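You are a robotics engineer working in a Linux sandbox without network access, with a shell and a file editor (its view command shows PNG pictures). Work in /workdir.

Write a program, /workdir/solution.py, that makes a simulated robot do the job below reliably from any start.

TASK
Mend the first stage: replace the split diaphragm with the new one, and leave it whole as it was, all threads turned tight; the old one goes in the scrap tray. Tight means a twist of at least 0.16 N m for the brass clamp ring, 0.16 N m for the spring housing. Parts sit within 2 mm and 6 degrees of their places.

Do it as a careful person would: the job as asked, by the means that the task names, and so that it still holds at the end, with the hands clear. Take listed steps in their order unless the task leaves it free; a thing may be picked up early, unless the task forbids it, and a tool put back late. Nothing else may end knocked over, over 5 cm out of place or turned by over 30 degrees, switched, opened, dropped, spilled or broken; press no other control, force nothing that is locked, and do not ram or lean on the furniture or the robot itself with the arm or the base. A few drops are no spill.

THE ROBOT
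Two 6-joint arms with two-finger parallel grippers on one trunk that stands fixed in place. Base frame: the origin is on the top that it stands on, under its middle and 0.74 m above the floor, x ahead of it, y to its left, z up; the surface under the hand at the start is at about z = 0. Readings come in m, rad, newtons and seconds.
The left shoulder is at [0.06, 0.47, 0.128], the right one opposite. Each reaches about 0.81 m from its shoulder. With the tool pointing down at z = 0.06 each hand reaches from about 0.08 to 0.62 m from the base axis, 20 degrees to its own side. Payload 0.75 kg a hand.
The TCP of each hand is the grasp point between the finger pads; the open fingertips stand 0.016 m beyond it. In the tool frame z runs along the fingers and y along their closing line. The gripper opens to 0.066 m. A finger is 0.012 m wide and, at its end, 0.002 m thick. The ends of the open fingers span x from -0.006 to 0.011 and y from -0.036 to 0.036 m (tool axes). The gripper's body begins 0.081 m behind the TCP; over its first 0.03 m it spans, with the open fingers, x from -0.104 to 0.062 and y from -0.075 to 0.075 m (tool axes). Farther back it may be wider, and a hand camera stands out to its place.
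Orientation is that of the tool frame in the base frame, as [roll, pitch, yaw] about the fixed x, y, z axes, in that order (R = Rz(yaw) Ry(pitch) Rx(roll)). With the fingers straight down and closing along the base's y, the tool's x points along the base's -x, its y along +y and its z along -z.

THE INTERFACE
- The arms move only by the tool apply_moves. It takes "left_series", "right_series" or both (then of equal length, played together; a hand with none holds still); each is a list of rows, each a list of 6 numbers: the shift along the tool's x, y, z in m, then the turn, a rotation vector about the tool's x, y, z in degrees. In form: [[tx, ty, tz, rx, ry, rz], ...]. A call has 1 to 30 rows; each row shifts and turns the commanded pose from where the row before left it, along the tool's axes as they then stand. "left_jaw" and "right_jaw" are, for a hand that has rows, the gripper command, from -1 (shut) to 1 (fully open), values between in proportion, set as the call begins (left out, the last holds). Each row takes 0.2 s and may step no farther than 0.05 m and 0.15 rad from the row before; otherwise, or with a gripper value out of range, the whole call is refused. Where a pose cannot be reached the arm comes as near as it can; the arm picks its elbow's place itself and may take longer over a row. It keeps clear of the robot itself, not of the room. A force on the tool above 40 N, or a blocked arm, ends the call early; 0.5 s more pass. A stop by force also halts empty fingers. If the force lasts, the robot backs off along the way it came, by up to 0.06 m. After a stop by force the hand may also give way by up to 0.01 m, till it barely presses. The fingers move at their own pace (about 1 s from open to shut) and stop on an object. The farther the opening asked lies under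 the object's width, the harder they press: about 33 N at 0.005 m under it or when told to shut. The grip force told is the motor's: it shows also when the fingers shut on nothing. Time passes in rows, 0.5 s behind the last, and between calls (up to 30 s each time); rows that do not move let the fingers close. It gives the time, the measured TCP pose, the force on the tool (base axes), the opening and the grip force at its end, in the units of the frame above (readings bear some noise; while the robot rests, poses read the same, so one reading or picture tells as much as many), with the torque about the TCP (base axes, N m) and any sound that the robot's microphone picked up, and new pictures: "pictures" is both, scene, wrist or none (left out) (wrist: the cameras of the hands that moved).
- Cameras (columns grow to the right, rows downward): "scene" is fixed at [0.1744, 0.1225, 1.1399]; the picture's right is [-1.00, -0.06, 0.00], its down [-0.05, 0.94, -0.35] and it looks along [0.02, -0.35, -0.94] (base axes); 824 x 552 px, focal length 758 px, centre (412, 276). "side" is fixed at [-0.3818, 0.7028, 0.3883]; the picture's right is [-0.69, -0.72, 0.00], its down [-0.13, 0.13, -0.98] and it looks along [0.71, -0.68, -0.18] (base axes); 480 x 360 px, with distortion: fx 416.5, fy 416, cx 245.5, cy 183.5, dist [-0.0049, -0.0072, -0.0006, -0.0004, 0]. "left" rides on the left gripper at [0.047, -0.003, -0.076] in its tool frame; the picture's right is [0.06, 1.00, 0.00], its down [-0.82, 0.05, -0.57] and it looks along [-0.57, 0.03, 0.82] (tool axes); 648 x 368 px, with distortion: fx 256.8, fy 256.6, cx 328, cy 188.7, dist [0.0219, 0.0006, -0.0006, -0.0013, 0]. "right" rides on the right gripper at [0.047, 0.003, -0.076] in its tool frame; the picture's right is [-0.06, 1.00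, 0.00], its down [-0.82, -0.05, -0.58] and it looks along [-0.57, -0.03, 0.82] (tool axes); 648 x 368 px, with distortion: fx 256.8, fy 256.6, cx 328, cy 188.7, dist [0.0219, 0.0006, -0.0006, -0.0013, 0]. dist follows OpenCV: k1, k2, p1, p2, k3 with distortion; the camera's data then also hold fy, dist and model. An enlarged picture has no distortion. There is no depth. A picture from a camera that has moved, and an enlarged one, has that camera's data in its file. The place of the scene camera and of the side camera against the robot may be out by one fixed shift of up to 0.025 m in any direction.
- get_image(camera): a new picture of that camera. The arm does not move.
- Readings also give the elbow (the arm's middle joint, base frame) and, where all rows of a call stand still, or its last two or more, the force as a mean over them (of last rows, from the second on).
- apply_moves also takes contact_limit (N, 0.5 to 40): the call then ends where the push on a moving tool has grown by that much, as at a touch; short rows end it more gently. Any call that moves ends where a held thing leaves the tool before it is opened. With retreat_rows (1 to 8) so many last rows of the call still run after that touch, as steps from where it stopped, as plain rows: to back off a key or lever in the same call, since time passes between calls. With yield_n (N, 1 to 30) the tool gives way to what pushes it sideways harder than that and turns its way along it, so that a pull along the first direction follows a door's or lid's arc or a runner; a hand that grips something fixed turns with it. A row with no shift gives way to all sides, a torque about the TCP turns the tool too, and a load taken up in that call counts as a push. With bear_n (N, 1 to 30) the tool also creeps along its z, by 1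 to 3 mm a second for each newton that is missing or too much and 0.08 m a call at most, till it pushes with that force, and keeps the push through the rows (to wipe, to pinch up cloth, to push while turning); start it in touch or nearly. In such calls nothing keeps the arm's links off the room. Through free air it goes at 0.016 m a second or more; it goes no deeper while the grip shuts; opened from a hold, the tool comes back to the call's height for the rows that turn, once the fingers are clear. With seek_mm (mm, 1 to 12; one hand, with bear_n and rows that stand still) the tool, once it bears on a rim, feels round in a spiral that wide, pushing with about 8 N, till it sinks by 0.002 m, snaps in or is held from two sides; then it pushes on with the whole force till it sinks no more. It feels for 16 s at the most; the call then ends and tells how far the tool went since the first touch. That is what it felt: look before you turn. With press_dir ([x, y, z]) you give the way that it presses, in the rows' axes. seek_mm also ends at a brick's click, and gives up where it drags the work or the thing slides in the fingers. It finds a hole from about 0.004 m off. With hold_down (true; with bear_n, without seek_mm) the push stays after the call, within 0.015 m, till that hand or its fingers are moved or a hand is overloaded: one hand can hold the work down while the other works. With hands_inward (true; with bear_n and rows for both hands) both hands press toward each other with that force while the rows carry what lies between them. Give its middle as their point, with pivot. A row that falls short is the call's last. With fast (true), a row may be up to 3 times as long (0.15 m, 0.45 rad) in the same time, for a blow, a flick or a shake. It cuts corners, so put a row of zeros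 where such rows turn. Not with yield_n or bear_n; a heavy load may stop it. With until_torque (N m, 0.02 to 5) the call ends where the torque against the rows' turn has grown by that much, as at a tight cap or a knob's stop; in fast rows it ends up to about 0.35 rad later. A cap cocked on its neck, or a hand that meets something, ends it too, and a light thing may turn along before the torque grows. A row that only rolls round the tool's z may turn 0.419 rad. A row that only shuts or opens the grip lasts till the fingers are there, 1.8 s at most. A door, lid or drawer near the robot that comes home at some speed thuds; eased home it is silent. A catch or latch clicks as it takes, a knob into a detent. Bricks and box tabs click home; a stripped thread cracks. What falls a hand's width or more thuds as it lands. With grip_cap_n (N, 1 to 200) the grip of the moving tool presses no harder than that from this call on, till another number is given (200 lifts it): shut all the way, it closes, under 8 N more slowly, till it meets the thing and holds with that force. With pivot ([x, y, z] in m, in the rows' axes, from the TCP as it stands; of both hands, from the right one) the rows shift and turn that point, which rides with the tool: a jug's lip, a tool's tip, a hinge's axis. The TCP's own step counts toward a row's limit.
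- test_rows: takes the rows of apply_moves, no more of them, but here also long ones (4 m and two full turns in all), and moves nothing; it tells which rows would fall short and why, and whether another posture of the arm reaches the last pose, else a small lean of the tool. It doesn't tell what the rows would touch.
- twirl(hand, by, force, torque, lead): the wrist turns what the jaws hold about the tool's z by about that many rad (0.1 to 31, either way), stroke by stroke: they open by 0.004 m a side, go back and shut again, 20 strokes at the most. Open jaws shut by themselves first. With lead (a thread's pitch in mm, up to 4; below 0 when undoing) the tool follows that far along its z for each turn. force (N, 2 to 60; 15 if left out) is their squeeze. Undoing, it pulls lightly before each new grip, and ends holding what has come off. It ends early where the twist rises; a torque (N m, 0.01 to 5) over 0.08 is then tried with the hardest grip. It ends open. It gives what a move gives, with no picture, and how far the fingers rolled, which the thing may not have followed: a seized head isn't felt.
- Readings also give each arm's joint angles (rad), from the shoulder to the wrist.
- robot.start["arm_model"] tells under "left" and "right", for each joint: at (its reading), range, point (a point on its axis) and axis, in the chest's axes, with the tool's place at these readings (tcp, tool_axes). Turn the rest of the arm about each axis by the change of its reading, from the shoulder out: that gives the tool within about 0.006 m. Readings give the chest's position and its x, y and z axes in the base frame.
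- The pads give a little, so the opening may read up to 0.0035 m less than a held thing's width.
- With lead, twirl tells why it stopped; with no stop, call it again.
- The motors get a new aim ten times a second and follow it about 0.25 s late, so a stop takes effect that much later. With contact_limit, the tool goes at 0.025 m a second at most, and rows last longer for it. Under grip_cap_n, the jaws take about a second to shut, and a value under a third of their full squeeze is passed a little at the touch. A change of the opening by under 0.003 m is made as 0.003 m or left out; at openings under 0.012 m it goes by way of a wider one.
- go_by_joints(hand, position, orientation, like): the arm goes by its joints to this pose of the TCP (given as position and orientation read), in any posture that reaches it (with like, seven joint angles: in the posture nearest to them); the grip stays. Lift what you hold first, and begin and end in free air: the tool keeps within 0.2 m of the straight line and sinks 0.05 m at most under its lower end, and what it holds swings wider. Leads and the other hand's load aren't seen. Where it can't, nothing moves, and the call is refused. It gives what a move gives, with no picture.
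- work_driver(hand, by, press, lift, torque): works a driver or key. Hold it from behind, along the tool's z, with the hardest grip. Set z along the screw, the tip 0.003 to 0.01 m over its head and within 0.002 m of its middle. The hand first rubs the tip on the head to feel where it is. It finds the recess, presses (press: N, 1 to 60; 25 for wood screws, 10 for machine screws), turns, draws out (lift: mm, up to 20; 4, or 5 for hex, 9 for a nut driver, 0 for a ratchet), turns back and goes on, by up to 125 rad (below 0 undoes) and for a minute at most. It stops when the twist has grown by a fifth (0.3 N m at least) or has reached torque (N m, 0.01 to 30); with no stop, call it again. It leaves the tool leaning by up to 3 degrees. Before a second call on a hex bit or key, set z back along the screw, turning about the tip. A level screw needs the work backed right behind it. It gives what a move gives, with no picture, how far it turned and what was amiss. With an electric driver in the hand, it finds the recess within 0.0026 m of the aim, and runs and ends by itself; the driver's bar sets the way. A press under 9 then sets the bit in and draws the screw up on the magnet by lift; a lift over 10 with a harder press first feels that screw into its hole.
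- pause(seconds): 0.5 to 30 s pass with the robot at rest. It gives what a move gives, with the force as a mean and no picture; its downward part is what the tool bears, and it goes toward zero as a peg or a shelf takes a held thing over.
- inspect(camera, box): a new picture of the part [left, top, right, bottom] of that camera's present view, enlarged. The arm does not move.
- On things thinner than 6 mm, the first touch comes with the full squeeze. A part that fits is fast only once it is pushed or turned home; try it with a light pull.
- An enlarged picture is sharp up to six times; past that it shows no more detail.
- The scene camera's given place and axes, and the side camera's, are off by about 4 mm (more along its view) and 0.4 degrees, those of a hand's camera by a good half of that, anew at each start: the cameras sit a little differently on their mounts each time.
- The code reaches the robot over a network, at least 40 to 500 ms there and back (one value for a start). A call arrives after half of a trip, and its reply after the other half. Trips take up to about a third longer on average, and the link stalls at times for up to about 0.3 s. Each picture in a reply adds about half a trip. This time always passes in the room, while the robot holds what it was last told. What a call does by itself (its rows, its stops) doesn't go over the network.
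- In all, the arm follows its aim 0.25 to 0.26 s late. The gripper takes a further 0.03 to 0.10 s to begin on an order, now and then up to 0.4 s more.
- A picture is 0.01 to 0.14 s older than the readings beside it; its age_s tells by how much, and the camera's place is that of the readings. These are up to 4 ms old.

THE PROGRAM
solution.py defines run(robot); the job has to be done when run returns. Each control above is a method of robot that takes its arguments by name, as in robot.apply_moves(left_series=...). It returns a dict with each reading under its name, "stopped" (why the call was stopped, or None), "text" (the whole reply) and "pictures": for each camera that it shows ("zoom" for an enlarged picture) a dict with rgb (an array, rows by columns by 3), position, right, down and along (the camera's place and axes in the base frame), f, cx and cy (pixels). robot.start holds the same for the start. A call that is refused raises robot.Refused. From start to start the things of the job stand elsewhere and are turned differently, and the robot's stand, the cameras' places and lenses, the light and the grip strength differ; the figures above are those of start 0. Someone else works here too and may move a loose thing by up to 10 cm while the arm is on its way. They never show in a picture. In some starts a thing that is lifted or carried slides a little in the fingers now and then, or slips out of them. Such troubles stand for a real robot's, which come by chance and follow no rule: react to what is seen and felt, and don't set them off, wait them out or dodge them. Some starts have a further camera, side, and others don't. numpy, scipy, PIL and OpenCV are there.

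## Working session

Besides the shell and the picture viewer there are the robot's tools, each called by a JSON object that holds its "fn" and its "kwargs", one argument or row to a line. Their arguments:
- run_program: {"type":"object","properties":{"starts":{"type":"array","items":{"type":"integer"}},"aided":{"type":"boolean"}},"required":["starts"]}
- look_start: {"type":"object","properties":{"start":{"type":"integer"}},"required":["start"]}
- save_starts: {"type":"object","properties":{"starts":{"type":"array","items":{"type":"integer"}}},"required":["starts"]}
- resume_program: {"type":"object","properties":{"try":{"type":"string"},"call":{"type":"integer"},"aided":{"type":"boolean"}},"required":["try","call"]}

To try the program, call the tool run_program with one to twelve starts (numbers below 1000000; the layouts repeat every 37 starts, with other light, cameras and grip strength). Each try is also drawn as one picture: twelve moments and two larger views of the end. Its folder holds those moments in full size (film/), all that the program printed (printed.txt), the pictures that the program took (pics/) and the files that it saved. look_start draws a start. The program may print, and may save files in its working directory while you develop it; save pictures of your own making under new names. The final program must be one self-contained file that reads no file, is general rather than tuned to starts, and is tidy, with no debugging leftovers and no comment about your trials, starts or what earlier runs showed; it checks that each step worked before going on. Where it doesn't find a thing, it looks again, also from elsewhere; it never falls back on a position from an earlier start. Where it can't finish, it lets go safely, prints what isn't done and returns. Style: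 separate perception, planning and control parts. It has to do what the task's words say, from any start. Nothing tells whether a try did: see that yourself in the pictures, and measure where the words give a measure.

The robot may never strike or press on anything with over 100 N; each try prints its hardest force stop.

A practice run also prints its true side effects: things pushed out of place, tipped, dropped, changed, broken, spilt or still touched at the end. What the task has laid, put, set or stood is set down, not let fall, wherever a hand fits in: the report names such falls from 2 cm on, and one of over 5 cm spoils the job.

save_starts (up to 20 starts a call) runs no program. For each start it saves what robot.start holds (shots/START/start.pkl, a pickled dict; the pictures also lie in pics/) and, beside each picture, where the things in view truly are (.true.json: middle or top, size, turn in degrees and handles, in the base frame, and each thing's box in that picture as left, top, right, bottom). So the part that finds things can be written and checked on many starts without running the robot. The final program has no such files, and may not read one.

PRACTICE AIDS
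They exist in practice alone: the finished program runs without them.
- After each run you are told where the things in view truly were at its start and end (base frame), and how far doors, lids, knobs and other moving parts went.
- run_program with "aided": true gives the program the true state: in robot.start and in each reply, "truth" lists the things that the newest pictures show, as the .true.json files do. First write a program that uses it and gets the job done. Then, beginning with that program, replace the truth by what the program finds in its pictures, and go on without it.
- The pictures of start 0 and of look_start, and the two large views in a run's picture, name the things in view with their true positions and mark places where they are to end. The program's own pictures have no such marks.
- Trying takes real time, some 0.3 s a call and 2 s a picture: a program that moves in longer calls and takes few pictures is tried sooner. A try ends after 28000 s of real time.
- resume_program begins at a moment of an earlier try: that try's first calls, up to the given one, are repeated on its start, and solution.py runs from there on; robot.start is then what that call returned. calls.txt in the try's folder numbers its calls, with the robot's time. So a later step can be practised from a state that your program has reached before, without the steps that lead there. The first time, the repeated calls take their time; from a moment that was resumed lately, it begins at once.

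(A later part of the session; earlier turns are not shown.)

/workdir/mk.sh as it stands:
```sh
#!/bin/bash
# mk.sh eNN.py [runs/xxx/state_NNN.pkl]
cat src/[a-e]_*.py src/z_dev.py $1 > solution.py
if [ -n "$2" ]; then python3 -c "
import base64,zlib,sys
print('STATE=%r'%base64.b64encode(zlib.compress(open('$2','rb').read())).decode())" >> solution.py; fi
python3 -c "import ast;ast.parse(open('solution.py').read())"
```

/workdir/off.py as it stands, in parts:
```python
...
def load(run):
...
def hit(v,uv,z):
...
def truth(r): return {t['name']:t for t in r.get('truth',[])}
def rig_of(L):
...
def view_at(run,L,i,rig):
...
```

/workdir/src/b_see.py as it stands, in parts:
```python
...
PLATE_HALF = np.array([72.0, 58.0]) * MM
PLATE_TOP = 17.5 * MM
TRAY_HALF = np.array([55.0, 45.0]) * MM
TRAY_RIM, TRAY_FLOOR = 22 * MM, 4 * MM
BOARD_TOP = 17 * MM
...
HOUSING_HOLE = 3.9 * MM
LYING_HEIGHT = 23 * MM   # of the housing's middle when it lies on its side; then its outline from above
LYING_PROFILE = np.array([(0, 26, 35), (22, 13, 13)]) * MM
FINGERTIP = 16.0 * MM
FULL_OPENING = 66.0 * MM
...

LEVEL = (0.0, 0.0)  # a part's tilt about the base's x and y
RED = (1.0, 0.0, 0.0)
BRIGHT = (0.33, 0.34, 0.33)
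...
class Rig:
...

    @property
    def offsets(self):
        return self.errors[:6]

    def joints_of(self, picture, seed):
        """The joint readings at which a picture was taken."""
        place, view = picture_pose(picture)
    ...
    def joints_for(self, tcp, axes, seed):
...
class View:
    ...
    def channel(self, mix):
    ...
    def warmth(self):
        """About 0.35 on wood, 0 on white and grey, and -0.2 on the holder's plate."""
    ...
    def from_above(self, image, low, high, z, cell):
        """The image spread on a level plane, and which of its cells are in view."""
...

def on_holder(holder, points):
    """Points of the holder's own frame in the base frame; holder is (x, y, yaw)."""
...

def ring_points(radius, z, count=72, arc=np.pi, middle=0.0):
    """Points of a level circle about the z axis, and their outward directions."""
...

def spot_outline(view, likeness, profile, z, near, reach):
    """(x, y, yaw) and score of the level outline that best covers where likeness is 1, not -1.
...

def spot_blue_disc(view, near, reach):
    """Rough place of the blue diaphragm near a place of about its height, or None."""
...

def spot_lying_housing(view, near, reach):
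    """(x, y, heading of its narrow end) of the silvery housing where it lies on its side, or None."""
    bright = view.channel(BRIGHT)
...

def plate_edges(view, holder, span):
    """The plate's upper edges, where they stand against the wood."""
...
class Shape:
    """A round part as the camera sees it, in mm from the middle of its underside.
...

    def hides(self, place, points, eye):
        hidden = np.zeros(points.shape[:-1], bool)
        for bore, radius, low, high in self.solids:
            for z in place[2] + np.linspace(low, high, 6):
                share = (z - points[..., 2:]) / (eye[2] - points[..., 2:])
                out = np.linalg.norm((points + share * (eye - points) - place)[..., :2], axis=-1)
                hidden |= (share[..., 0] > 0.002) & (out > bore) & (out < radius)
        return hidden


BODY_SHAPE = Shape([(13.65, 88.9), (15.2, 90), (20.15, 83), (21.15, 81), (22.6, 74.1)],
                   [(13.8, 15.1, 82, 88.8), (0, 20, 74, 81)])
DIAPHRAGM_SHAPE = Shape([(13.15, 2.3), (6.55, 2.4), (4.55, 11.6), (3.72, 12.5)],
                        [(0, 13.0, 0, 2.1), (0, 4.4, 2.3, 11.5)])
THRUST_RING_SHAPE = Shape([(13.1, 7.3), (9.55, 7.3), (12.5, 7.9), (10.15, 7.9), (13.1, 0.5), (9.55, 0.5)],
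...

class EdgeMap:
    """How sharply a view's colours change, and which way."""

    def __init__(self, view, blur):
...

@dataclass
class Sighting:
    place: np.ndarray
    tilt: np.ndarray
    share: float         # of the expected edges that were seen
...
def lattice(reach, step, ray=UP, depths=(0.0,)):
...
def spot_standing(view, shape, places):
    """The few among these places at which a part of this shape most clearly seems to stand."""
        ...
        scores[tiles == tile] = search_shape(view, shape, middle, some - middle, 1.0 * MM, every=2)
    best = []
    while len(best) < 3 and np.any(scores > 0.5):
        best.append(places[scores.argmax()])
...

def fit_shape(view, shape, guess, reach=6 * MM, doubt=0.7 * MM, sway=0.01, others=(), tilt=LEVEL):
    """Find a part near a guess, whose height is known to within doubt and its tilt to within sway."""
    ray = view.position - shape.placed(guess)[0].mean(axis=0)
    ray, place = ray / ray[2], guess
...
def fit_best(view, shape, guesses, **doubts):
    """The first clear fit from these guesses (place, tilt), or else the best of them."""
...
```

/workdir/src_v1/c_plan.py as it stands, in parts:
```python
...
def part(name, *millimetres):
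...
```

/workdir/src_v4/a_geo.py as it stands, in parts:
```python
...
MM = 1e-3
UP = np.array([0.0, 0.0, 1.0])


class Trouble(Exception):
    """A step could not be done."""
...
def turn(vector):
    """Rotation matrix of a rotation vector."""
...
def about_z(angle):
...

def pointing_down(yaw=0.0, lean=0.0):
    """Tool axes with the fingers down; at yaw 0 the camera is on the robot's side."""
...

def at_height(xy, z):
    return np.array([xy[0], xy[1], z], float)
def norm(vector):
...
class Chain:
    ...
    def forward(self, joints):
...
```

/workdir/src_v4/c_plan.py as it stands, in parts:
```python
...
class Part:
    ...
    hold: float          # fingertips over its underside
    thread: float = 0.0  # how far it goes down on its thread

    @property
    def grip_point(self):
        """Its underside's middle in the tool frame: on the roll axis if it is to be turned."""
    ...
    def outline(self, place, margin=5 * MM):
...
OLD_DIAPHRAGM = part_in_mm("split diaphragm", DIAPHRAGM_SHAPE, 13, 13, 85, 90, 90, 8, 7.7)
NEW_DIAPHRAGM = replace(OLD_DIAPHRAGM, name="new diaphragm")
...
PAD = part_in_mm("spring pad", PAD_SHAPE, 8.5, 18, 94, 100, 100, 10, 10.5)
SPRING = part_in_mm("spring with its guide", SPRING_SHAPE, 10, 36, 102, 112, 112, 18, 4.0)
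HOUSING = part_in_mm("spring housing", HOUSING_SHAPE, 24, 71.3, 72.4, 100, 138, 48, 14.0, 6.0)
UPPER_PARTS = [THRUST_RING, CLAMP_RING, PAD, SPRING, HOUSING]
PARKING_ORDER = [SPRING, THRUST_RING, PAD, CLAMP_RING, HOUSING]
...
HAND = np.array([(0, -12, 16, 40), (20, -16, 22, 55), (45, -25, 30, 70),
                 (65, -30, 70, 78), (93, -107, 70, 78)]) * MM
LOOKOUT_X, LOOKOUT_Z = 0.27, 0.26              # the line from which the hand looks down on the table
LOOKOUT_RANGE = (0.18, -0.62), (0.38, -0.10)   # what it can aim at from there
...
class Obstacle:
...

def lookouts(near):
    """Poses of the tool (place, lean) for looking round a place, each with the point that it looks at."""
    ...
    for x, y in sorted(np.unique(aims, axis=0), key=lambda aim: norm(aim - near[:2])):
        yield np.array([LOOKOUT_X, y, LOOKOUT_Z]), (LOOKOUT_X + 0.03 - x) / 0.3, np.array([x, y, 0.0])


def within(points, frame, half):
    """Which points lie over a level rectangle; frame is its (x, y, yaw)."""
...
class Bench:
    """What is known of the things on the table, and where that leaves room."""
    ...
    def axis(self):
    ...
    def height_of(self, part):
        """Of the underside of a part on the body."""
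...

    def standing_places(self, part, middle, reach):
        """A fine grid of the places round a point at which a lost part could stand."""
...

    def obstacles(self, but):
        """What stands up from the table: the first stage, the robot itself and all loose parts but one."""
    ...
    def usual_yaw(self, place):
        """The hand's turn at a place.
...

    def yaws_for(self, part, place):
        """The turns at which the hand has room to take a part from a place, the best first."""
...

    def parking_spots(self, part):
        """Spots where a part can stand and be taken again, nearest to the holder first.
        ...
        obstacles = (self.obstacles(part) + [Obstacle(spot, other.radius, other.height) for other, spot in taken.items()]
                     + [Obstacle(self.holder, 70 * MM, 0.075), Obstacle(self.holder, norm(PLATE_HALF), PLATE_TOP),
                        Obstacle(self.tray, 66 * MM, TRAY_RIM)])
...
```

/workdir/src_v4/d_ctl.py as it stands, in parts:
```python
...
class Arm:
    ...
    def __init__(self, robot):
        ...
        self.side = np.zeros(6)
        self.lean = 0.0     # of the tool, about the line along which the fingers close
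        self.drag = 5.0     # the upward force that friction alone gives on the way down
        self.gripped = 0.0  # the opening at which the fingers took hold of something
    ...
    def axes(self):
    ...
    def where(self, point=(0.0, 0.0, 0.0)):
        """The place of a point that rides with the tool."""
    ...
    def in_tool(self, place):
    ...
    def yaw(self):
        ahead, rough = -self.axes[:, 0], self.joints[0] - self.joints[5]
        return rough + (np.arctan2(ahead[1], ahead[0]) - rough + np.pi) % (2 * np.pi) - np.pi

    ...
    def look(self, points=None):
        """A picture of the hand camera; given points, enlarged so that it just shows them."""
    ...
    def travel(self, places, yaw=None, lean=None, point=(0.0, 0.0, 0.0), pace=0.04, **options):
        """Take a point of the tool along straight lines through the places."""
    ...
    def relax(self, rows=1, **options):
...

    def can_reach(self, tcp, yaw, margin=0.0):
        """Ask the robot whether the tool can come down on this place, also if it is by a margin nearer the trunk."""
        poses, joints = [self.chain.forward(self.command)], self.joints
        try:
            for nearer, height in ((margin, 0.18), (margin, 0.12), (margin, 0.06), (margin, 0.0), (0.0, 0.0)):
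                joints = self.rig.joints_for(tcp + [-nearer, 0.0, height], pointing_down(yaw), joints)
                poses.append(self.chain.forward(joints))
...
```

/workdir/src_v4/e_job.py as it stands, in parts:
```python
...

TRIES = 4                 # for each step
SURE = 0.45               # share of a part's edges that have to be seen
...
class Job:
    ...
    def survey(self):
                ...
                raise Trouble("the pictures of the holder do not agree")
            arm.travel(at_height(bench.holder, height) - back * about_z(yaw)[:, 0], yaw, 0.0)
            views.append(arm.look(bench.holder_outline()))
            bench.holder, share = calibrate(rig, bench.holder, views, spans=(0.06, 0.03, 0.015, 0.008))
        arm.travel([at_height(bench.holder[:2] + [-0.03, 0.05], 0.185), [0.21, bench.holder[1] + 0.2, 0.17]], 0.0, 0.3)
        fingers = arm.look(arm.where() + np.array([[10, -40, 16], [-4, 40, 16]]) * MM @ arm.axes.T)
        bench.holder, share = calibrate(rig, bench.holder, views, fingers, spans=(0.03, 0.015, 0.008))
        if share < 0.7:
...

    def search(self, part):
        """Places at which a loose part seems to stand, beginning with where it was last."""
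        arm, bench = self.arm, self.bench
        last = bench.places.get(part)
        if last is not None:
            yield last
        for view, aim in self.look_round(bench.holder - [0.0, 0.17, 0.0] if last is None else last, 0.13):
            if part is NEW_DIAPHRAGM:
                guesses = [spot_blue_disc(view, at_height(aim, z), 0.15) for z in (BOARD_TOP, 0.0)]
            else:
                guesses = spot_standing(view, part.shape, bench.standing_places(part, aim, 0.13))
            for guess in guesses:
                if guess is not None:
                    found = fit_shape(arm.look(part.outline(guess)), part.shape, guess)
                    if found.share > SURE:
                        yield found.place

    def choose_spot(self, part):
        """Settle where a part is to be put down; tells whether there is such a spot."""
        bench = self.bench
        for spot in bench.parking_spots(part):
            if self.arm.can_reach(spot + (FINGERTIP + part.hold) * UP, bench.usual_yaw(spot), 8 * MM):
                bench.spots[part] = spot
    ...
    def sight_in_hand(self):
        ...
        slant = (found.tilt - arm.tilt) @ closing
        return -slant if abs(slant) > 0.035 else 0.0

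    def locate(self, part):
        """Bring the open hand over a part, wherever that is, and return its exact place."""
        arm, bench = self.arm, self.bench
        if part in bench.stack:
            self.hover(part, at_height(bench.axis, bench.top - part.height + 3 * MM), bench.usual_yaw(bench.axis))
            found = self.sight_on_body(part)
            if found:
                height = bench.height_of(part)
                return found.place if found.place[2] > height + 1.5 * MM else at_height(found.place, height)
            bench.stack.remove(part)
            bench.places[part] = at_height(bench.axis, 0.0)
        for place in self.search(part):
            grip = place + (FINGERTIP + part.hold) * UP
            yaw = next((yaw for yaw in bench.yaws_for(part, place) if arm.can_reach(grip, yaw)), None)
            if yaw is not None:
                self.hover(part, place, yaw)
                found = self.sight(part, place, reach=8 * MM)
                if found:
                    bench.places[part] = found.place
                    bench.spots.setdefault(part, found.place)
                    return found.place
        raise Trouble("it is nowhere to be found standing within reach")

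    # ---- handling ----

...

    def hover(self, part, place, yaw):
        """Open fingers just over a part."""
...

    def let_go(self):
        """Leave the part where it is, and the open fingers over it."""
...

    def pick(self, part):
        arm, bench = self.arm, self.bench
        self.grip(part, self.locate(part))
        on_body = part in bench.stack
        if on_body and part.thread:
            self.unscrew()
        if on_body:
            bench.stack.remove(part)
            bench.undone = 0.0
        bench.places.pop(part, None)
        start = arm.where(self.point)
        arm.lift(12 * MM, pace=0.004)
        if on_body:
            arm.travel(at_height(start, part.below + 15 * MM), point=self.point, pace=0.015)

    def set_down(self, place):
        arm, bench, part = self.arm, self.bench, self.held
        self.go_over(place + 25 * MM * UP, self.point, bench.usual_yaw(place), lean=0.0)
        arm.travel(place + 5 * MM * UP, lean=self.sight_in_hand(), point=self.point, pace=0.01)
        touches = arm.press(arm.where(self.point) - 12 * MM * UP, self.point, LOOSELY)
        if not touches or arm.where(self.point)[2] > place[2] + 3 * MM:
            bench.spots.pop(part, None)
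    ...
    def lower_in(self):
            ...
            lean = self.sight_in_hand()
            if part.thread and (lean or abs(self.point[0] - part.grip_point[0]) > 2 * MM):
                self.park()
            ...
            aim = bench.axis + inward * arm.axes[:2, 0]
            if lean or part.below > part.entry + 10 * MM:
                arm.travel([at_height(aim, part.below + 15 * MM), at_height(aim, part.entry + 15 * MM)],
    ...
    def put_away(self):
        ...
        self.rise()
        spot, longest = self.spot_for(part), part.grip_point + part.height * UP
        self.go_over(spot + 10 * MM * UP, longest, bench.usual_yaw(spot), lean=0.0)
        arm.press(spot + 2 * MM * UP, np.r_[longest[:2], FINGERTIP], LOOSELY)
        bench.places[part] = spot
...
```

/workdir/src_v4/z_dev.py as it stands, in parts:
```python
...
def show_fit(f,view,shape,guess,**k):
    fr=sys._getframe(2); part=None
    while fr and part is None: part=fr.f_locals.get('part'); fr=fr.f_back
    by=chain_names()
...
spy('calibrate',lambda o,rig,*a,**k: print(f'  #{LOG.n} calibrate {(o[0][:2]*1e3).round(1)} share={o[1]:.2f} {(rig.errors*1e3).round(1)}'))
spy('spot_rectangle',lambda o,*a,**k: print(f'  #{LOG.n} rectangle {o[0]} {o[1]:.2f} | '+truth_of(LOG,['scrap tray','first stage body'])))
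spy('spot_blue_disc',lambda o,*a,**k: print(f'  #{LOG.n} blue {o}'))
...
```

View /tmp/m.png

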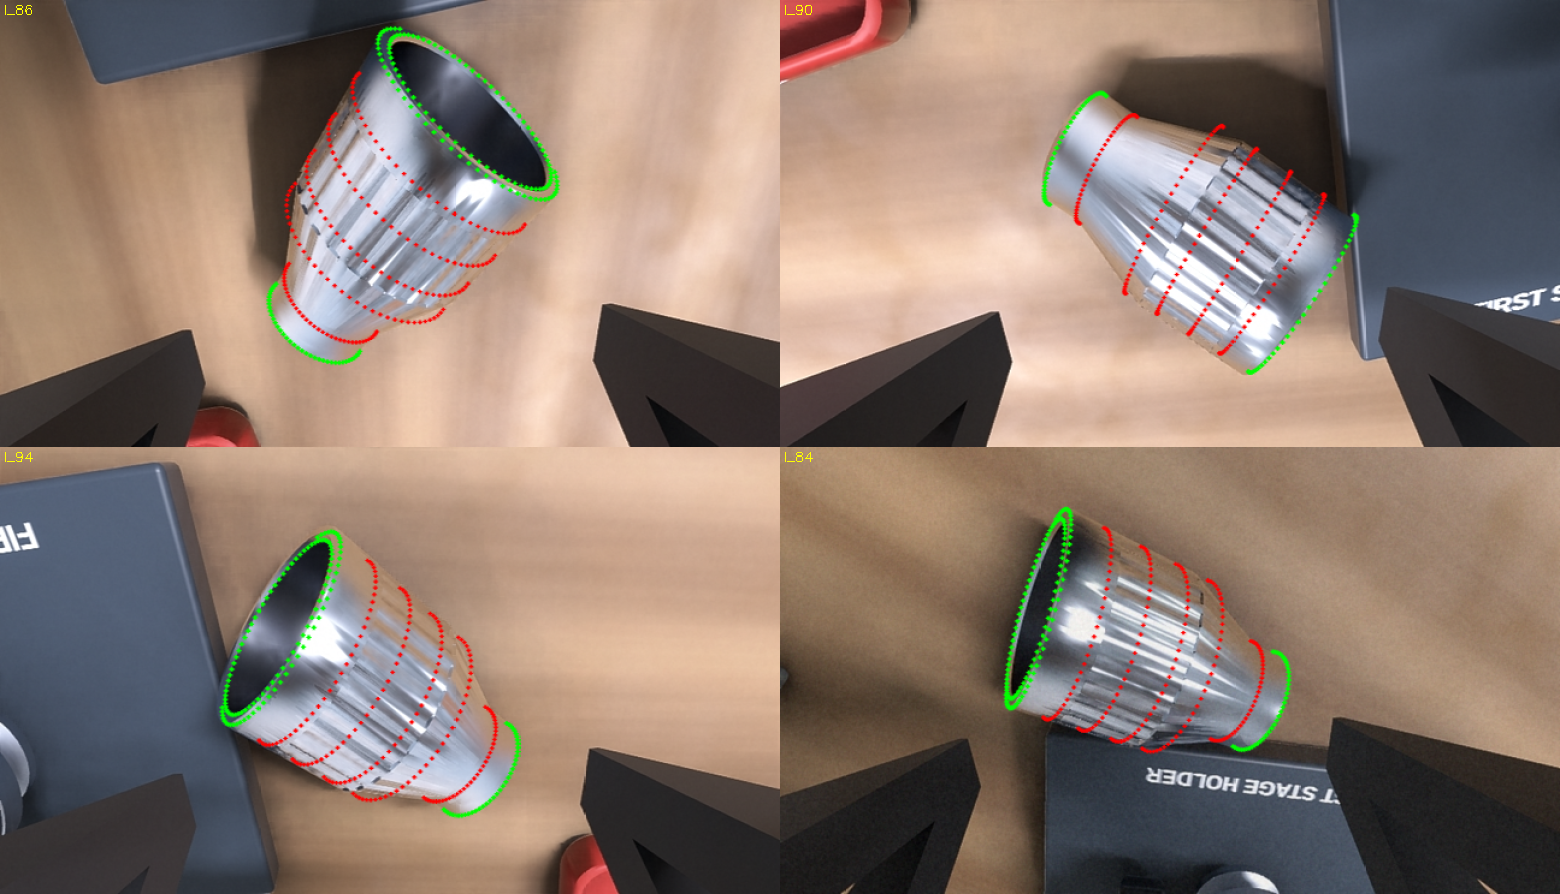

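```bash
cd /workdir && python3 - <<'E'
from sub import *
A,B,C,D,J=['src/'+n for n in ('a_geo.py','b_see.py','c_plan.py','d_ctl.py','e_job.py')]
# geometry
sub(A,'UP = np.array([0.0, 0.0, 1.0])\n','''UP = np.array([0.0, 0.0, 1.0])
UPRIGHT = (0.0, 0.0)  # the tool's lean: about the line along which the fingers close, and sideways
LEVEL = (0.0, 0.0)    # a part's tilt: about the base's x and y
''')
between(A,'def pointing_down(','def at_height(','''def pointing_down(yaw, lean=UPRIGHT):
    """Tool axes with the fingers down; at yaw 0 the camera is on the robot's side."""
    return about_z(yaw) @ turn([lean[1], 0.0, 0.0]) @ turn([0.0, lean[0], 0.0]) @ np.diag([-1.0, 1.0, -1.0])


''')
# perception
sub(B,"LEVEL = (0.0, 0.0)  # a part's tilt about the base's x and y\n","")
between(B,'LYING_HEIGHT = ','FINGERTIP = ','''LYING_TILT = 1.83                                              # of the housing when it lies on its side
LYING_PROFILE = np.array([(0, 24, 35), (22, 13, 13)]) * MM     # its outline from above, from its middle on
LYING_MIDDLE, LYING_NECK = 24 * MM, np.array([26, 0, 17]) * MM  # its middle's height, and its neck from under there
''')
between(B,'def spot_outline(','def spot_blue_disc(','''def peaks(places, scores, floor, apart):
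    """The few places that score best, no two of them close together."""
    best = []
    while len(best) < 3 and np.any(scores > floor):
        best.append(places[scores.argmax()])
        scores = np.where(np.linalg.norm((places - best[-1])[:, :2], axis=1) < apart, floor, scores)
    return best


def spot_outline(view, likeness, profile, z, near, reach, floor):
    """Where, as (x, y, yaw), a level outline best covers the cells whose likeness is 1, not -1.

    The outline's profile holds places along its middle line and its half widths there.
    """
    along, half = profile
    cell, size = 3 * MM, reach + np.hypot(along[-1], half[-1]) + 20 * MM
    values, seen, points = view.from_above(np.clip(likeness, -1.0, 1.0), near[:2] - size, near[:2] + size, z, cell)
    values = np.where(seen, values + 1.0, 0.0).astype(np.float32)
    x, y = np.meshgrid(*[np.arange(-38, 39) * cell] * 2, indexing="ij")
    yaws, scores = np.arange(0, 2 * np.pi, 0.06), []
    for yaw in yaws:
        u, v = np.cos(yaw) * x + np.sin(yaw) * y, np.cos(yaw) * y - np.sin(yaw) * x
        out = np.maximum(abs(u) - along[-1], abs(v) - np.interp(u, along, half))
        inner, outer = (out < 0) & (out > -25 * MM), (out > 0) & (out < 18 * MM)
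        stencil = (inner / inner.sum() - outer / outer.sum()).astype(np.float32)
        scores.append(cv2.filter2D(values, -1, stencil, borderType=cv2.BORDER_CONSTANT))
    allowed = np.linalg.norm(points[..., :2] - near[:2], axis=-1) < reach
    poses = np.dstack([points[..., :2], yaws[np.argmax(scores, axis=0)]])
    return peaks(poses[allowed], np.max(scores, axis=0)[allowed], floor, along[-1])


def spot_plate(view, near, reach):
    """Rough (x, y, yaw) of the holder, whose plate is bluish, or None."""
    bluish = np.where(view.channel(BRIGHT) > 150, -1.0, (0.12 - view.warmth()) / 0.2)
    return next(iter(spot_outline(view, bluish, PLATE_HALF[:, None], PLATE_TOP, near, reach, 0.75)), None)


def spot_tray(view, near, reach):
    """(x, y, yaw) of the red tray, or None."""
    red, green, blue = np.moveaxis(view.rgb + 8.0, -1, 0)
    redness = np.log(red * blue / green ** 2) / 0.2 - 1.8
    return next(iter(spot_outline(view, redness, TRAY_HALF[:, None], 0.75 * TRAY_RIM, near, reach, 0.9)), None)


def spot_lying_housing(view, near, reach):
    """For each silvery patch that could be the housing on its side, guesses at its neck's place and its tilt."""
    bright = view.channel(BRIGHT)
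    silvery = np.minimum((0.07 - view.warmth()) / 0.04, (bright / np.median(bright) - 0.65) / 0.1)
    return [[(in_base((x, y, yaw), LYING_NECK), LYING_TILT * about_z(yaw)[:2, 1])
             for yaw in heading + 0.07 * np.array([0, 1, -1, 2, -2, 3, -3])]
            for x, y, heading in spot_outline(view, silvery, LYING_PROFILE, LYING_MIDDLE, near, reach, 1.1)]


''')
between(B,'def spot_lying_housing(view, near, reach):\n    """(x, y, heading','def plate_edges(','')
between(B,'def on_holder(','def ring_points(','''def in_base(frame, points):
    """Points of a level frame (x, y, yaw) in the base frame."""
    return points @ about_z(frame[2]).T + [frame[0], frame[1], 0.0]


''')
for f in (B,C): 
    s=open(f).read(); open(f,'w').write(s.replace('on_holder(','in_base('))
between(B,'    def hides(','BODY_SHAPE = ','''    def hides(self, place, points, eye):
        """Which points it hides from an eye when it stands level at a place."""
        starts, rays = points - place, eye - points
        nearest = -np.sum((starts * rays)[..., :2], axis=-1) / np.sum(rays[..., :2] ** 2, axis=-1)
        hidden = np.zeros(points.shape[:-1], bool)
        for bore, radius, low, high in self.solids:
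            enters, leaves = np.clip(np.sort([(z - starts[..., 2]) / rays[..., 2] for z in (low, high)], 0), 0.002, 1)
            shares = np.array([enters, leaves, np.clip(nearest, enters, leaves)])
            out = np.linalg.norm((starts + shares[..., None] * rays)[..., :2], axis=-1)
            hidden |= (leaves > enters) & (out.min(axis=0) < radius) & (out.max(axis=0) > bore)
        return hidden


''')
sub(B,'\n\nclass EdgeMap:','''LYING_SHAPE = Shape([(24, -62), (21.7, -62.5), (15.1, 6.7)],  # the housing from the middle of its neck
                    [(0, 23.7, -62.2, -28), (0, 19, -28, -15), (0, 14.8, -15, 6.5)])


class EdgeMap:''')
between(B,'    best = []\n    while len(best) < 3 and np.any(scores > 0.5)','\n\ndef fit_shape','    return peaks(places, scores, 0.5, 15 * MM)\n')
# planning
sub(C,'''    thread: float = 0.0  # how far it goes down on its thread
''','''    thread: float = 0.0  # how far it goes down on its thread
    squeeze: float = 200.0  # N, at the most
''')
sub(C,'UPPER_PARTS = [','''# On its side the housing is reckoned from its neck, and held so lightly that it swings upright.
LYING_HOUSING = replace(HOUSING, shape=LYING_SHAPE, radius=62 * MM, height=40 * MM, width=31.5 * MM, hold=-4 * MM,
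                        thread=0.0, squeeze=5.0)
UPPER_PARTS = [''')
between(C,'LOOKOUT_X, LOOKOUT_Z','\n\n@dataclass\nclass Obstacle','''LEANS = (0.0, 0.25, -0.25, 0.45, -0.45, 0.7, -0.7)
LOOKOUT = np.array([0.27, -0.10, 0.26])       # the left end of the line from which the hand looks down on the table
LOOKOUT_RANGE = (0.10, -0.62), (0.38, 0.06)   # what it can aim at from there
''')
sub(C,'''        yield np.array([LOOKOUT_X, y, LOOKOUT_Z]), (LOOKOUT_X + 0.03 - x) / 0.3, np.array([x, y, 0.0])
''','''        yield np.minimum(LOOKOUT, [1.0, y, 1.0]), ((LOOKOUT[0] + 0.03 - x) / 0.3, 0.0), np.array([x, y, 0.0])
''')
sub(C,'def lookouts(','''def hand_points(width):
    """Points all over the hand's underside, from between its fingertips, when these are round something."""
    tips = [(x, side * (width / 2 + y), 0.0) for x in (-6 * MM, 6 * MM) for y in (0.0, 12 * MM) for side in (-1, 1)]
    return np.array(tips + [(x, y, -start) for start, back, front, half in HAND[1:]
                            for x in np.linspace(back, front, 14) for y in np.linspace(-half, half, 14)])


def lookouts(''')
between(C,'    def standing_places(','    def obstacles(','''    def ground(self, points, obstacles=(), margin=0.0):
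        """The height of what is under each of these points, or within a margin of that."""
        heights = np.zeros(len(points))
        heights[within(points, self.tray, TRAY_HALF + margin)] = TRAY_RIM
        heights[within(points, self.tray, TRAY_HALF - 6 * MM - margin)] = TRAY_FLOOR
        heights[within(points, self.holder, PLATE_HALF + margin)] = PLATE_TOP
        heights[points[:, 0] > self.holder[0] + BEYOND - margin] = 0.2
        for thing in obstacles:
            near = np.linalg.norm(points[:, :2] - thing.place[:2], axis=1) < thing.radius + margin
            heights[near] = np.maximum(heights[near], thing.height)
        return heights

    def standing_places(self, part, middle, reach):
        """A fine grid of the places round a point at which a lost part could stand."""
        points = at_height(middle, 0.0) + lattice(reach, 2 * MM)
        points[:, 2] = self.ground(points, self.obstacles(part), part.radius / 2)
        return points[np.isin(points[:, 2], (0.0, TRAY_FLOOR, PLATE_TOP))]

''')
sub(C,'LEANS = (','BEYOND = 0.14                                 # from the holder to the tall things that stand behind it\nLEANS = (')
between(C,'    def yaws_for(','    def parking_spots(','''    def holds_for(self, part, form, place, tilt):
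        """The ways (yaw, lean) in which the hand has room to take a part in the form that it has, the best first.

        The fingers have to close square to the part's axis.
        """
        usual = self.usual_yaw(place)
        if form is part:
            holds = [(yaw, (lean, 0.0)) for yaw in usual + np.linspace(-2.4, 2.4, 17) for lean in LEANS]
        else:
            yaws = np.arctan2(-tilt[0], tilt[1]) + np.pi * np.array([-1, 0, 1])
            holds = [(yaw, lean) for yaw in yaws[abs(yaws) < np.pi] for lean in itertools.product(LEANS, LEANS)]
        holds.sort(key=lambda hold: 20 * norm(hold[1]) + abs(hold[0] - usual))
        hand, fittings = hand_points(form.width), [Obstacle(self.holder, *FITTINGS)]
        for margin, obstacles in ((3 * MM, self.obstacles(part) + fittings), (-4 * MM, self.obstacles(part))):
            for hold in holds:
                points = place + form.hold * UP + hand @ pointing_down(*hold).T
                if np.all(points[:, 2] > self.ground(points, obstacles, margin) - 1.5 * MM):
                    yield hold

''')
sub(C,'BEYOND = ','FITTINGS = 70 * MM, 75 * MM                   # how far out and up those on the body reach\nBEYOND = ')
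sub(C,'Obstacle(self.holder, 70 * MM, 0.075)','Obstacle(self.holder, *FITTINGS)')
# control
sub(D,'''        self.lean = 0.0     # of the tool, about the line along which the fingers close
''','''        self.lean = UPRIGHT
''')
sub(D,'''        ahead, rough = -self.axes[:, 0], self.joints[0] - self.joints[5]
        return rough + (np.arctan2(ahead[1], ahead[0]) - rough''','''        closing, rough = self.axes[:, 1], self.joints[0] - self.joints[5]
        return rough + (np.arctan2(-closing[0], closing[1]) - rough''')
sub(D,'def can_reach(self, tcp, yaw, margin=0.0):','def can_reach(self, tips, yaw, lean=UPRIGHT, margin=0.0):')
sub(D,'whether the tool can come down on this place, also if it is by a margin nearer the trunk','whether the fingertips can come down on a place, also if it is a margin nearer the trunk')
sub(D,'''        poses, joints = [self.chain.forward(self.command)], self.joints
''','''        poses, joints, axes = [self.chain.forward(self.command)], self.joints, pointing_down(yaw, lean)
''')
sub(D,'joints_for(tcp + [-nearer, 0.0, height], pointing_down(yaw), joints)','joints_for(tips - FINGERTIP * axes[:, 2] + [-nearer, 0.0, height], axes, joints)')
# job
sub(J,'TRIES = 4 ','TRIES = 6 ')
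sub(J,'yaw, 0.0)\n            views','yaw, UPRIGHT)\n            views')
sub(J,'''        arm.travel([at_height(bench.holder[:2] + [-0.03, 0.05], 0.185), [0.21, bench.holder[1] + 0.2, 0.17]], 0.0, 0.3)
''','''        arm.travel([at_height(bench.holder[:2] + [-0.03, 0.05], 0.185), [0.21, bench.holder[1] + 0.2, 0.17]],
                   0.0, (0.3, 0.0))
''')
between(J,'    def search(','    def choose_spot(','''    def search(self, part):
        """How a loose part seems to be, as (form, place, tilt), beginning with where it was last."""
        arm, bench = self.arm, self.bench
        last = bench.places.get(part)
        if last is not None:
            yield part, last, LEVEL
        for view, aim in self.look_round(bench.holder - [0.0, 0.17, 0.0] if last is None else last, 0.13):
            for guesses in spot_lying_housing(view, aim, 0.15) if part is HOUSING else []:
                close = arm.look(LYING_HOUSING.outline(guesses[0][0]))
                found = fit_best(close, LYING_SHAPE, guesses, reach=10 * MM, doubt=0.9 * MM, sway=0.05)
                if found.share > SURE + 0.1:
                    yield LYING_HOUSING, found.place, found.tilt
            if part is NEW_DIAPHRAGM:
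                places = [spot_blue_disc(view, at_height(aim, z), 0.15) for z in (BOARD_TOP, 0.0)]
            else:
                places = spot_standing(view, part.shape, bench.standing_places(part, aim, 0.13))
            for place in places:
                found = place is not None and self.sight(part, place)
                if found:
                    yield part, found.place, LEVEL

''')
sub(J,'can_reach(spot + (FINGERTIP + part.hold) * UP, bench.usual_yaw(spot), 8 * MM)','can_reach(spot + part.hold * UP, bench.usual_yaw(spot), margin=8 * MM)')
sub(J,'        return -slant if abs(slant) > 0.035 else 0.0\n','        return (-slant, 0.0) if abs(slant) > 0.035 else UPRIGHT\n')
between(J,'    def locate(','    # ---- handling ----','''    def locate(self, part):
        """Bring the open hand over a part, wherever that is, and return its form and its exact place."""
        arm, bench = self.arm, self.bench
        if part in bench.stack:
            self.hover(part, at_height(bench.axis, bench.top - part.height + 3 * MM), bench.usual_yaw(bench.axis))
            found = self.sight_on_body(part)
            if found:
                height = bench.height_of(part)
                return part, found.place if found.place[2] > height + 1.5 * MM else at_height(found.place, height)
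            bench.stack.remove(part)
            bench.places[part] = at_height(bench.axis, 0.0)
        for form, place, tilt in self.search(part):
            holds = bench.holds_for(part, form, place, tilt)
            hold = next((hold for hold in holds if arm.can_reach(place + form.hold * UP, *hold)), None)
            if hold:
                self.hover(form, place, *hold)
                found = self.sight(form, place, reach=8 * MM, tilt=tilt)
                if found:
                    bench.places[part] = found.place
                    return form, found.place
        raise Trouble("it is nowhere to be found within reach")

''')
between(J,'    def hover(','    def let_go(','''    def hover(self, part, place, yaw, lean=UPRIGHT):
        """Open fingers just over a part."""
        self.go_over(place + (part.height + 12 * MM) * UP, part.tips, yaw, lean=lean,
                     opening=FULL_OPENING, grip_cap_n=part.squeeze)

    def grip(self, part, place, again=False):
        """Close the fingers on a part; again tells that they are round it already."""
        arm, goal = self.arm, place + part.hold * UP
        fixed = part in self.bench.stack and not again
        leeway = np.array([0.7 * MM if part.thread else 1.2 * MM, 0.7 * MM if fixed else 1.2 * MM,
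                           max(1.5 * MM if again else 1.0 * MM, part.hold / 6)])
        for attempt in range(3):
            if attempt or not again:
                arm.travel(goal + 8 * MM * UP, point=part.tips, pace=0.02, opening=part.width + 14 * MM)
            if arm.approach(goal, part.tips, leeway):
                break
        else:
            raise Trouble("the hand does not come to rest where it should")
        point = arm.in_tool(place) * [1.0, 0.0, 1.0]
        if part.thread:
            arm.relax(opening=0.0)
        arm.shut(part.width)
        self.held, self.point = part, point

''')
between(C,'    @property\n    def grip_point','    @property\n    def full_turn','''    @property
    def tips(self):
        """Where its axis passes the fingertips, in the tool frame: on the roll axis if it is to be turned."""
        return np.array([0.9 * MM if self.thread else 3.9 * MM, 0.0, FINGERTIP])

''')
between(J,'    def pick(','    def set_down(','''    def pick(self, part):
        arm, bench = self.arm, self.bench
        form, place = self.locate(part)
        self.grip(form, place)
        self.held, on_body = part, part in bench.stack
        if on_body and part.thread:
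            self.unscrew()
        if on_body:
            bench.stack.remove(part)
            bench.undone = 0.0
        bench.places.pop(part, None)
        start = arm.where(self.point)
        arm.lift(12 * MM, pace=0.004)
        if on_body:
            arm.travel(at_height(start, part.below + 15 * MM), point=self.point, pace=0.015)
        if form is not part or arm.lean != UPRIGHT:
            self.put_away()
            raise Trouble("it first had to be stood where the upright hand can take it")
        bench.spots.setdefault(part, place) if part is NEW_DIAPHRAGM else None

''')
s=open(J).read().replace('lean=0.0','lean=UPRIGHT'); open(J,'w').write(s)
sub(J,'''            arm.travel([place + 7 * MM * UP, place + 4 * MM * UP], lean=UPRIGHT, point=part.grip_point)
''','''            arm.travel([place + (part.hold + over) * UP for over in (7 * MM, 4 * MM)], lean=UPRIGHT, point=part.tips)
''')
sub(J,'if part.thread and (lean or abs(self.point[0] - part.grip_point[0]) > 2 * MM):','if part.thread and (lean != UPRIGHT or abs(self.point[0] - part.tips[0]) > 2 * MM):')
sub(J,'if lean or part.below','if lean != UPRIGHT or part.below')
sub(J,'''part.grip_point + part.height * UP
''','''part.tips + (part.hold + part.height) * UP
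''')
sub(J,'np.r_[longest[:2], FINGERTIP], LOOSELY','part.tips, LOOSELY')
sub('src/z_dev.py',"spy('spot_rectangle',lambda o,*a,**k: print(f'  #{LOG.n} rectangle {o[0]} {o[1]:.2f} | '+truth_of(LOG,['scrap tray','first stage body'])))","spy('spot_outline',lambda o,*a,**k: print(f'  #{LOG.n} outline {[p.round(3).tolist() for p in o]} | '+truth_of(LOG,['scrap tray','first stage body','spring housing'])))")
sub('src/z_dev.py',"part=fr.f_locals.get('part')","part=fr.f_locals.get('part')")
E
grep -n "grip_point\|yaws_for\|LOOKOUT_[XZ]\|spot_rectangle" src/*.py; grep -n "setdefault" src_v4/e_job.py src/e_job.py
```

```text
src_v4/e_job.py:166:                    bench.spots.setdefault(part, found.place)
src/e_job.py:238:        bench.spots.setdefault(part, place) if part is NEW_DIAPHRAGM else None
```

```bash
cd /workdir && python3 - <<'E'
from sub import *
A,B,C,D,J=['src/'+n for n in ('a_geo.py','b_see.py','c_plan.py','d_ctl.py','e_job.py')]
between(J,'        if form is not part or arm.lean != UPRIGHT:','    def set_down(','''        elif form is part and arm.lean == UPRIGHT:
            bench.spots.setdefault(part, place)
        else:
            self.put_away()
            raise Trouble("it first had to be stood where the upright hand can take it")

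''')
sub(C,'[(x, y, -start) for','[(x, y, 6 * MM - start) for')
E
cat > t23.py <<'E'
exec(open('off.py').read())
PARTS={p.name:p for p in [OLD_DIAPHRAGM,NEW_DIAPHRAGM]+UPPER_PARTS}
class Un(pickle.Unpickler):
    def persistent_load(self,n): return PARTS[n]
# first holds
t=time.time(); n=0
for d in sorted(glob.glob('runs/028_*')+glob.glob('runs/030_*')):
    for f in sorted(glob.glob(d+'/state_*.pkl')):
        s=Un(open(f,'rb')).load()
        if s['what']=='stage' and s['stage']>=8:
            b=Bench(np.zeros(3)); vars(b).update(s['bench']); part=UPPER_PARTS[s['stage']-8]
            if part not in b.places: continue
            h=next(b.holds_for(part,part,b.places[part],LEVEL)); n+=1
            if abs(h[0]-b.usual_yaw(b.places[part]))>1e-6 or h[1]!=UPRIGHT: print(d,part.name,h,b.usual_yaw(b.places[part]))
print(n,time.time()-t)
# refits
rows=[]
for run in ['030_start9','030_start47','030_start56']:
    L=load(run); rig=rig_of(L)
    for F in pickle.load(open(f'runs/{run}/fits.pkl','rb')):
        v=view_at(run,L,F['n'],rig); part=PARTS[F['part']]; k=dict(F['k'])
        if 'sight_in_hand' in F['by']: v.opening+=3*MM
        if 'sight_on_body' in F['by']: k['others']=[(BODY_SHAPE,at_height(F['holder'],0))]+[(PARTS[o].shape,at_height(F['holder'],PARTS[o].seat)) for o in F['stack'][:-1]]
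        f=fit_shape(v,part.shape,F['guess'],**k); rows.append((norm(f.place-F['place'])*1e3,f.share-F['share']))
        if rows[-1][0]>0.3 or rows[-1][1]<-0.05: print(run,F['n'],F['by'],part.name,(f.place-F['place'])*1e3,round(F['share'],2),round(f.share,2))
print(np.percentile(rows,[1,50,99],axis=0),len(rows))
E
python3 t23.py
```

```text
118 0.4117085933685303
[[ 0.    -0.004]
 [ 0.     0.   ]
 [ 0.034  0.008]] 153
```

```bash
cd /workdir && cat > t24.py <<'E'
exec(open('off.py').read())
for a in sys.argv[1:]:
    run,ns=a.split(':'); L=load(run)
    for n in map(int,ns.split(',')):
        v=view_at(run,L,n,rig_of(L)); near=hit(v,np.array(v.rgb.shape[1::-1])*[.5,.4],0.02); t=time.time(); out=''
        for g in spot_lying_housing(v,near,0.15):
            f=fit_best(v,LYING_SHAPE,g,reach=10*MM,doubt=0.9*MM,sway=0.05); out+=f' {(f.place*1e3).round()} h{np.degrees(np.arctan2(-f.tilt[0],f.tilt[1])):.0f} s={f.share:.2f};'
        print(run,n,out,f'{time.time()-t:.1f}s')
E
python3 t24.py 030_start37:447,452,457,462,467,472 027_start10:472,477,482,487,492,497 029_start1:86,90,94 029_start12:84
cat > t25.py <<'E'
exec(open('off.py').read())
for d in sorted(glob.glob('runs/030_*')):
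    run=d[5:]; L=load(run); rig=rig_of(L); out=''
    old=[l for l in open(d+'/out.txt') if ' rectangle ' in l]
    for l in old[:3]:
        n=int(l.split()[0][1:]); v=view_at(run,L,n,rig); o=np.array(l.split('[')[1].split(']')[0].split(),float)
        p=(spot_plate if l is old[0] else spot_tray)(v,o,0.15); out+=f' {((p-o)[:2]*1e3).round()} {(p[2]-o[2]+1.57)%np.pi-1.57:.2f}'
    print(run,out)
E
python3 t25.py
```

```text
030_start37 447  [ 133. -130.   18.] h90 s=0.70; 0.3s
030_start37 452  [ 132. -130.   18.] h90 s=0.67; 0.5s
030_start37 457  [ 389. -120.   17.] h-99 s=0.33; [ 394. -158.   17.] h-91 s=0.21; 2.4s
030_start37 462  [ 241. -281.   17.] h-119 s=0.25; 1.3s
030_start37 467  [ 246. -281.   17.] h-116 s=0.23; 1.3s
030_start37 472  [ 378. -195.   17.] h-96 s=0.30; [ 252. -289.   17.] h-112 s=0.30; [ 284. -266.   17.] h153 s=0.36; 3.5s
027_start10 472  0.2s
027_start10 477  0.2s
027_start10 482  [ 413. -144.   17.] h-83 s=0.47; [ 419. -201.   17.] h-63 s=0.19; 2.4s
027_start10 487  [ 250. -292.   17.] h-96 s=0.22; 1.3s
027_start10 492  0.2s
027_start10 497  [ 427. -128.   17.] h13 s=0.18; [ 327. -310.   17.] h-83 s=0.23; [ 413. -314.   17.] h62 s=0.25; 3.6s
029_start1 86  [ 296. -226.   18.] h51 s=0.63; 1.3s
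029_start1 90  [ 296. -225.   18.] h52 s=0.67; 0.5s
029_start1 94  [ 295. -225.   18.] h51 s=0.56; [ 286. -310.   17.] h2 s=0.24; 2.5s
029_start12 84  [ 203. -357.   17.] h89 s=0.58; 1.2s
030_start15  [-1. -1.] -0.02 [2. 2.] 0.00 [-1.  2.] 0.00
030_start17  [-1.  2.] -0.02 [-1. -1.] -0.02 [ 2. -1.] -0.02
030_start37  [ 2. -1.] 0.00 [-1.  2.] 0.00 [-1. -1.] 0.00
030_start40  [2. 2.] -0.02 [-1.  2.] -0.02 [ 2. -1.] 0.04
030_start41  [ 2. -1.] 0.00 [2. 2.] -0.02 [-1. -1.] -0.02
030_start44  [-1. -1.] 0.00 [ 2. -1.] 0.04 [-1. -1.] 0.00
030_start47  [2. 2.] 0.00 [ 2. -1.] 0.00 [-1.  2.] 0.00
030_start49  [ 2. -1.] 0.00 [-1. -1.] 0.00 [ 2. -1.] 0.00
030_start50  [-1. -1.] 0.04 [2. 2.] -0.02 [-1. -1.] -0.06
030_start53  [ 2. -1.] -0.02 [ 2. -1.] 0.00 [-1. -1.] 0.00
030_start56  [ 2. -1.] -0.02 [-1. -1.] -0.02 [ 2. -1.] 0.04
030_start9  [-1.  2.] 0.00 [-1. -1.] 0.00 [-1. -1.] 0.00
```

```bash
cd /workdir && sed -i 's/found.share > SURE + 0.1:/found.share > SURE + 0.05:/' src/e_job.py && cat > e28.py <<'E'
def tru(r,part):
    r.get_image(camera='scene'); r.get_image(camera='right'); t=r.truth[NAMES[part.name][0]]; return t['centre'],t['tilt']
def topple(job,rng,box):
    arm,bench=job.arm,job.bench
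    job.pick(HOUSING)
    while True:
        p=np.array([rng.uniform(*box[0]),rng.uniform(*box[1]),0.075]); yaw=rng.uniform(-1.0,2.4); lean=(rng.choice([-.8,.8]),0.0)
        pts=p+hand_points(0.05)@pointing_down(yaw,lean).T
        if np.all(pts[:,2]>bench.ground(pts,bench.obstacles(HOUSING)+[Obstacle(bench.holder,*FITTINGS)],0.01)+0.005) and arm.can_reach(p,yaw,lean): break
    job.go_over(p,HOUSING.tips,yaw,lean=lean); arm.set_jaws(FULL_OPENING); job.held=None; arm.lift(0.1); job.arm.robot.pause(seconds=4)
    bench.places[HOUSING]=at_height(p,0.0)
def shove(job,rng,part):
    arm,bench=job.arm,job.bench; home=bench.places[part]
    for k in range(300):
        p=np.array([rng.uniform(.07,.16),rng.uniform(-.3,.02),0.0])
        if norm(p-home)>0.12 or any(norm(p[:2]-o.place[:2])<o.radius+part.radius+0.012 for o in bench.obstacles(part)): continue
        if arm.can_reach(p+part.hold*UP,bench.usual_yaw(p)): continue
        there=next((h for h in bench.holds_for(part,part,p,LEVEL) if arm.can_reach(p+part.hold*UP,*h)),None)
        here=there and next((h for h in bench.holds_for(part,part,home,LEVEL) if h[1]==there[1] and arm.can_reach(home+part.hold*UP,*h)),None)
        if here: break
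    else: print('>> no shove'); return False
    print('>> shove',p,there,here)
    job.hover(part,home,*here); job.grip(part,job.sight(part,home).place); arm.lift(0.012,pace=0.004)
    job.go_over(p+0.01*UP,job.point,there[0],lean=there[1]); arm.press(p-0.004*UP,job.point,LOOSELY); job.let_go(); job.go_over(np.array([0.25,-0.2,0.2]),TCP,0.5,lean=UPRIGHT)
    return True
def again(job,part,tag):
    r=job.arm.robot; before=tru(r,part); n=r.n; MARK(job,'again',part=part)
    ok=job.attempt(tag,partial(job.take_off,part)); print('>>',tag,part.name,n,before,'->',ok,r.n-n,tru(r,part)); return ok
def main(r):
    job=Job(r); r.job=job; job.stage=0; arm=job.arm; bench=job.bench
    seed=int(abs(r.start['right_position'][0])*1e4+abs(r.start['right_position'][2])*1e5); rng=np.random.default_rng(seed)
    job.survey(); job.stage=1; job.take_off(HOUSING)
    if seed%3:
        for k in range(3):
            topple(job,rng,((.12,.22),(-.22,.02)))
            if not again(job,HOUSING,'topple'): return
    else:
        for part in (HOUSING,SPRING,PAD):
            if part is not HOUSING: job.take_off(part)
            if shove(job,rng,part) and not again(job,part,'shoved'): return
E
./mk.sh e28.py
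```

```text
(no output)
```

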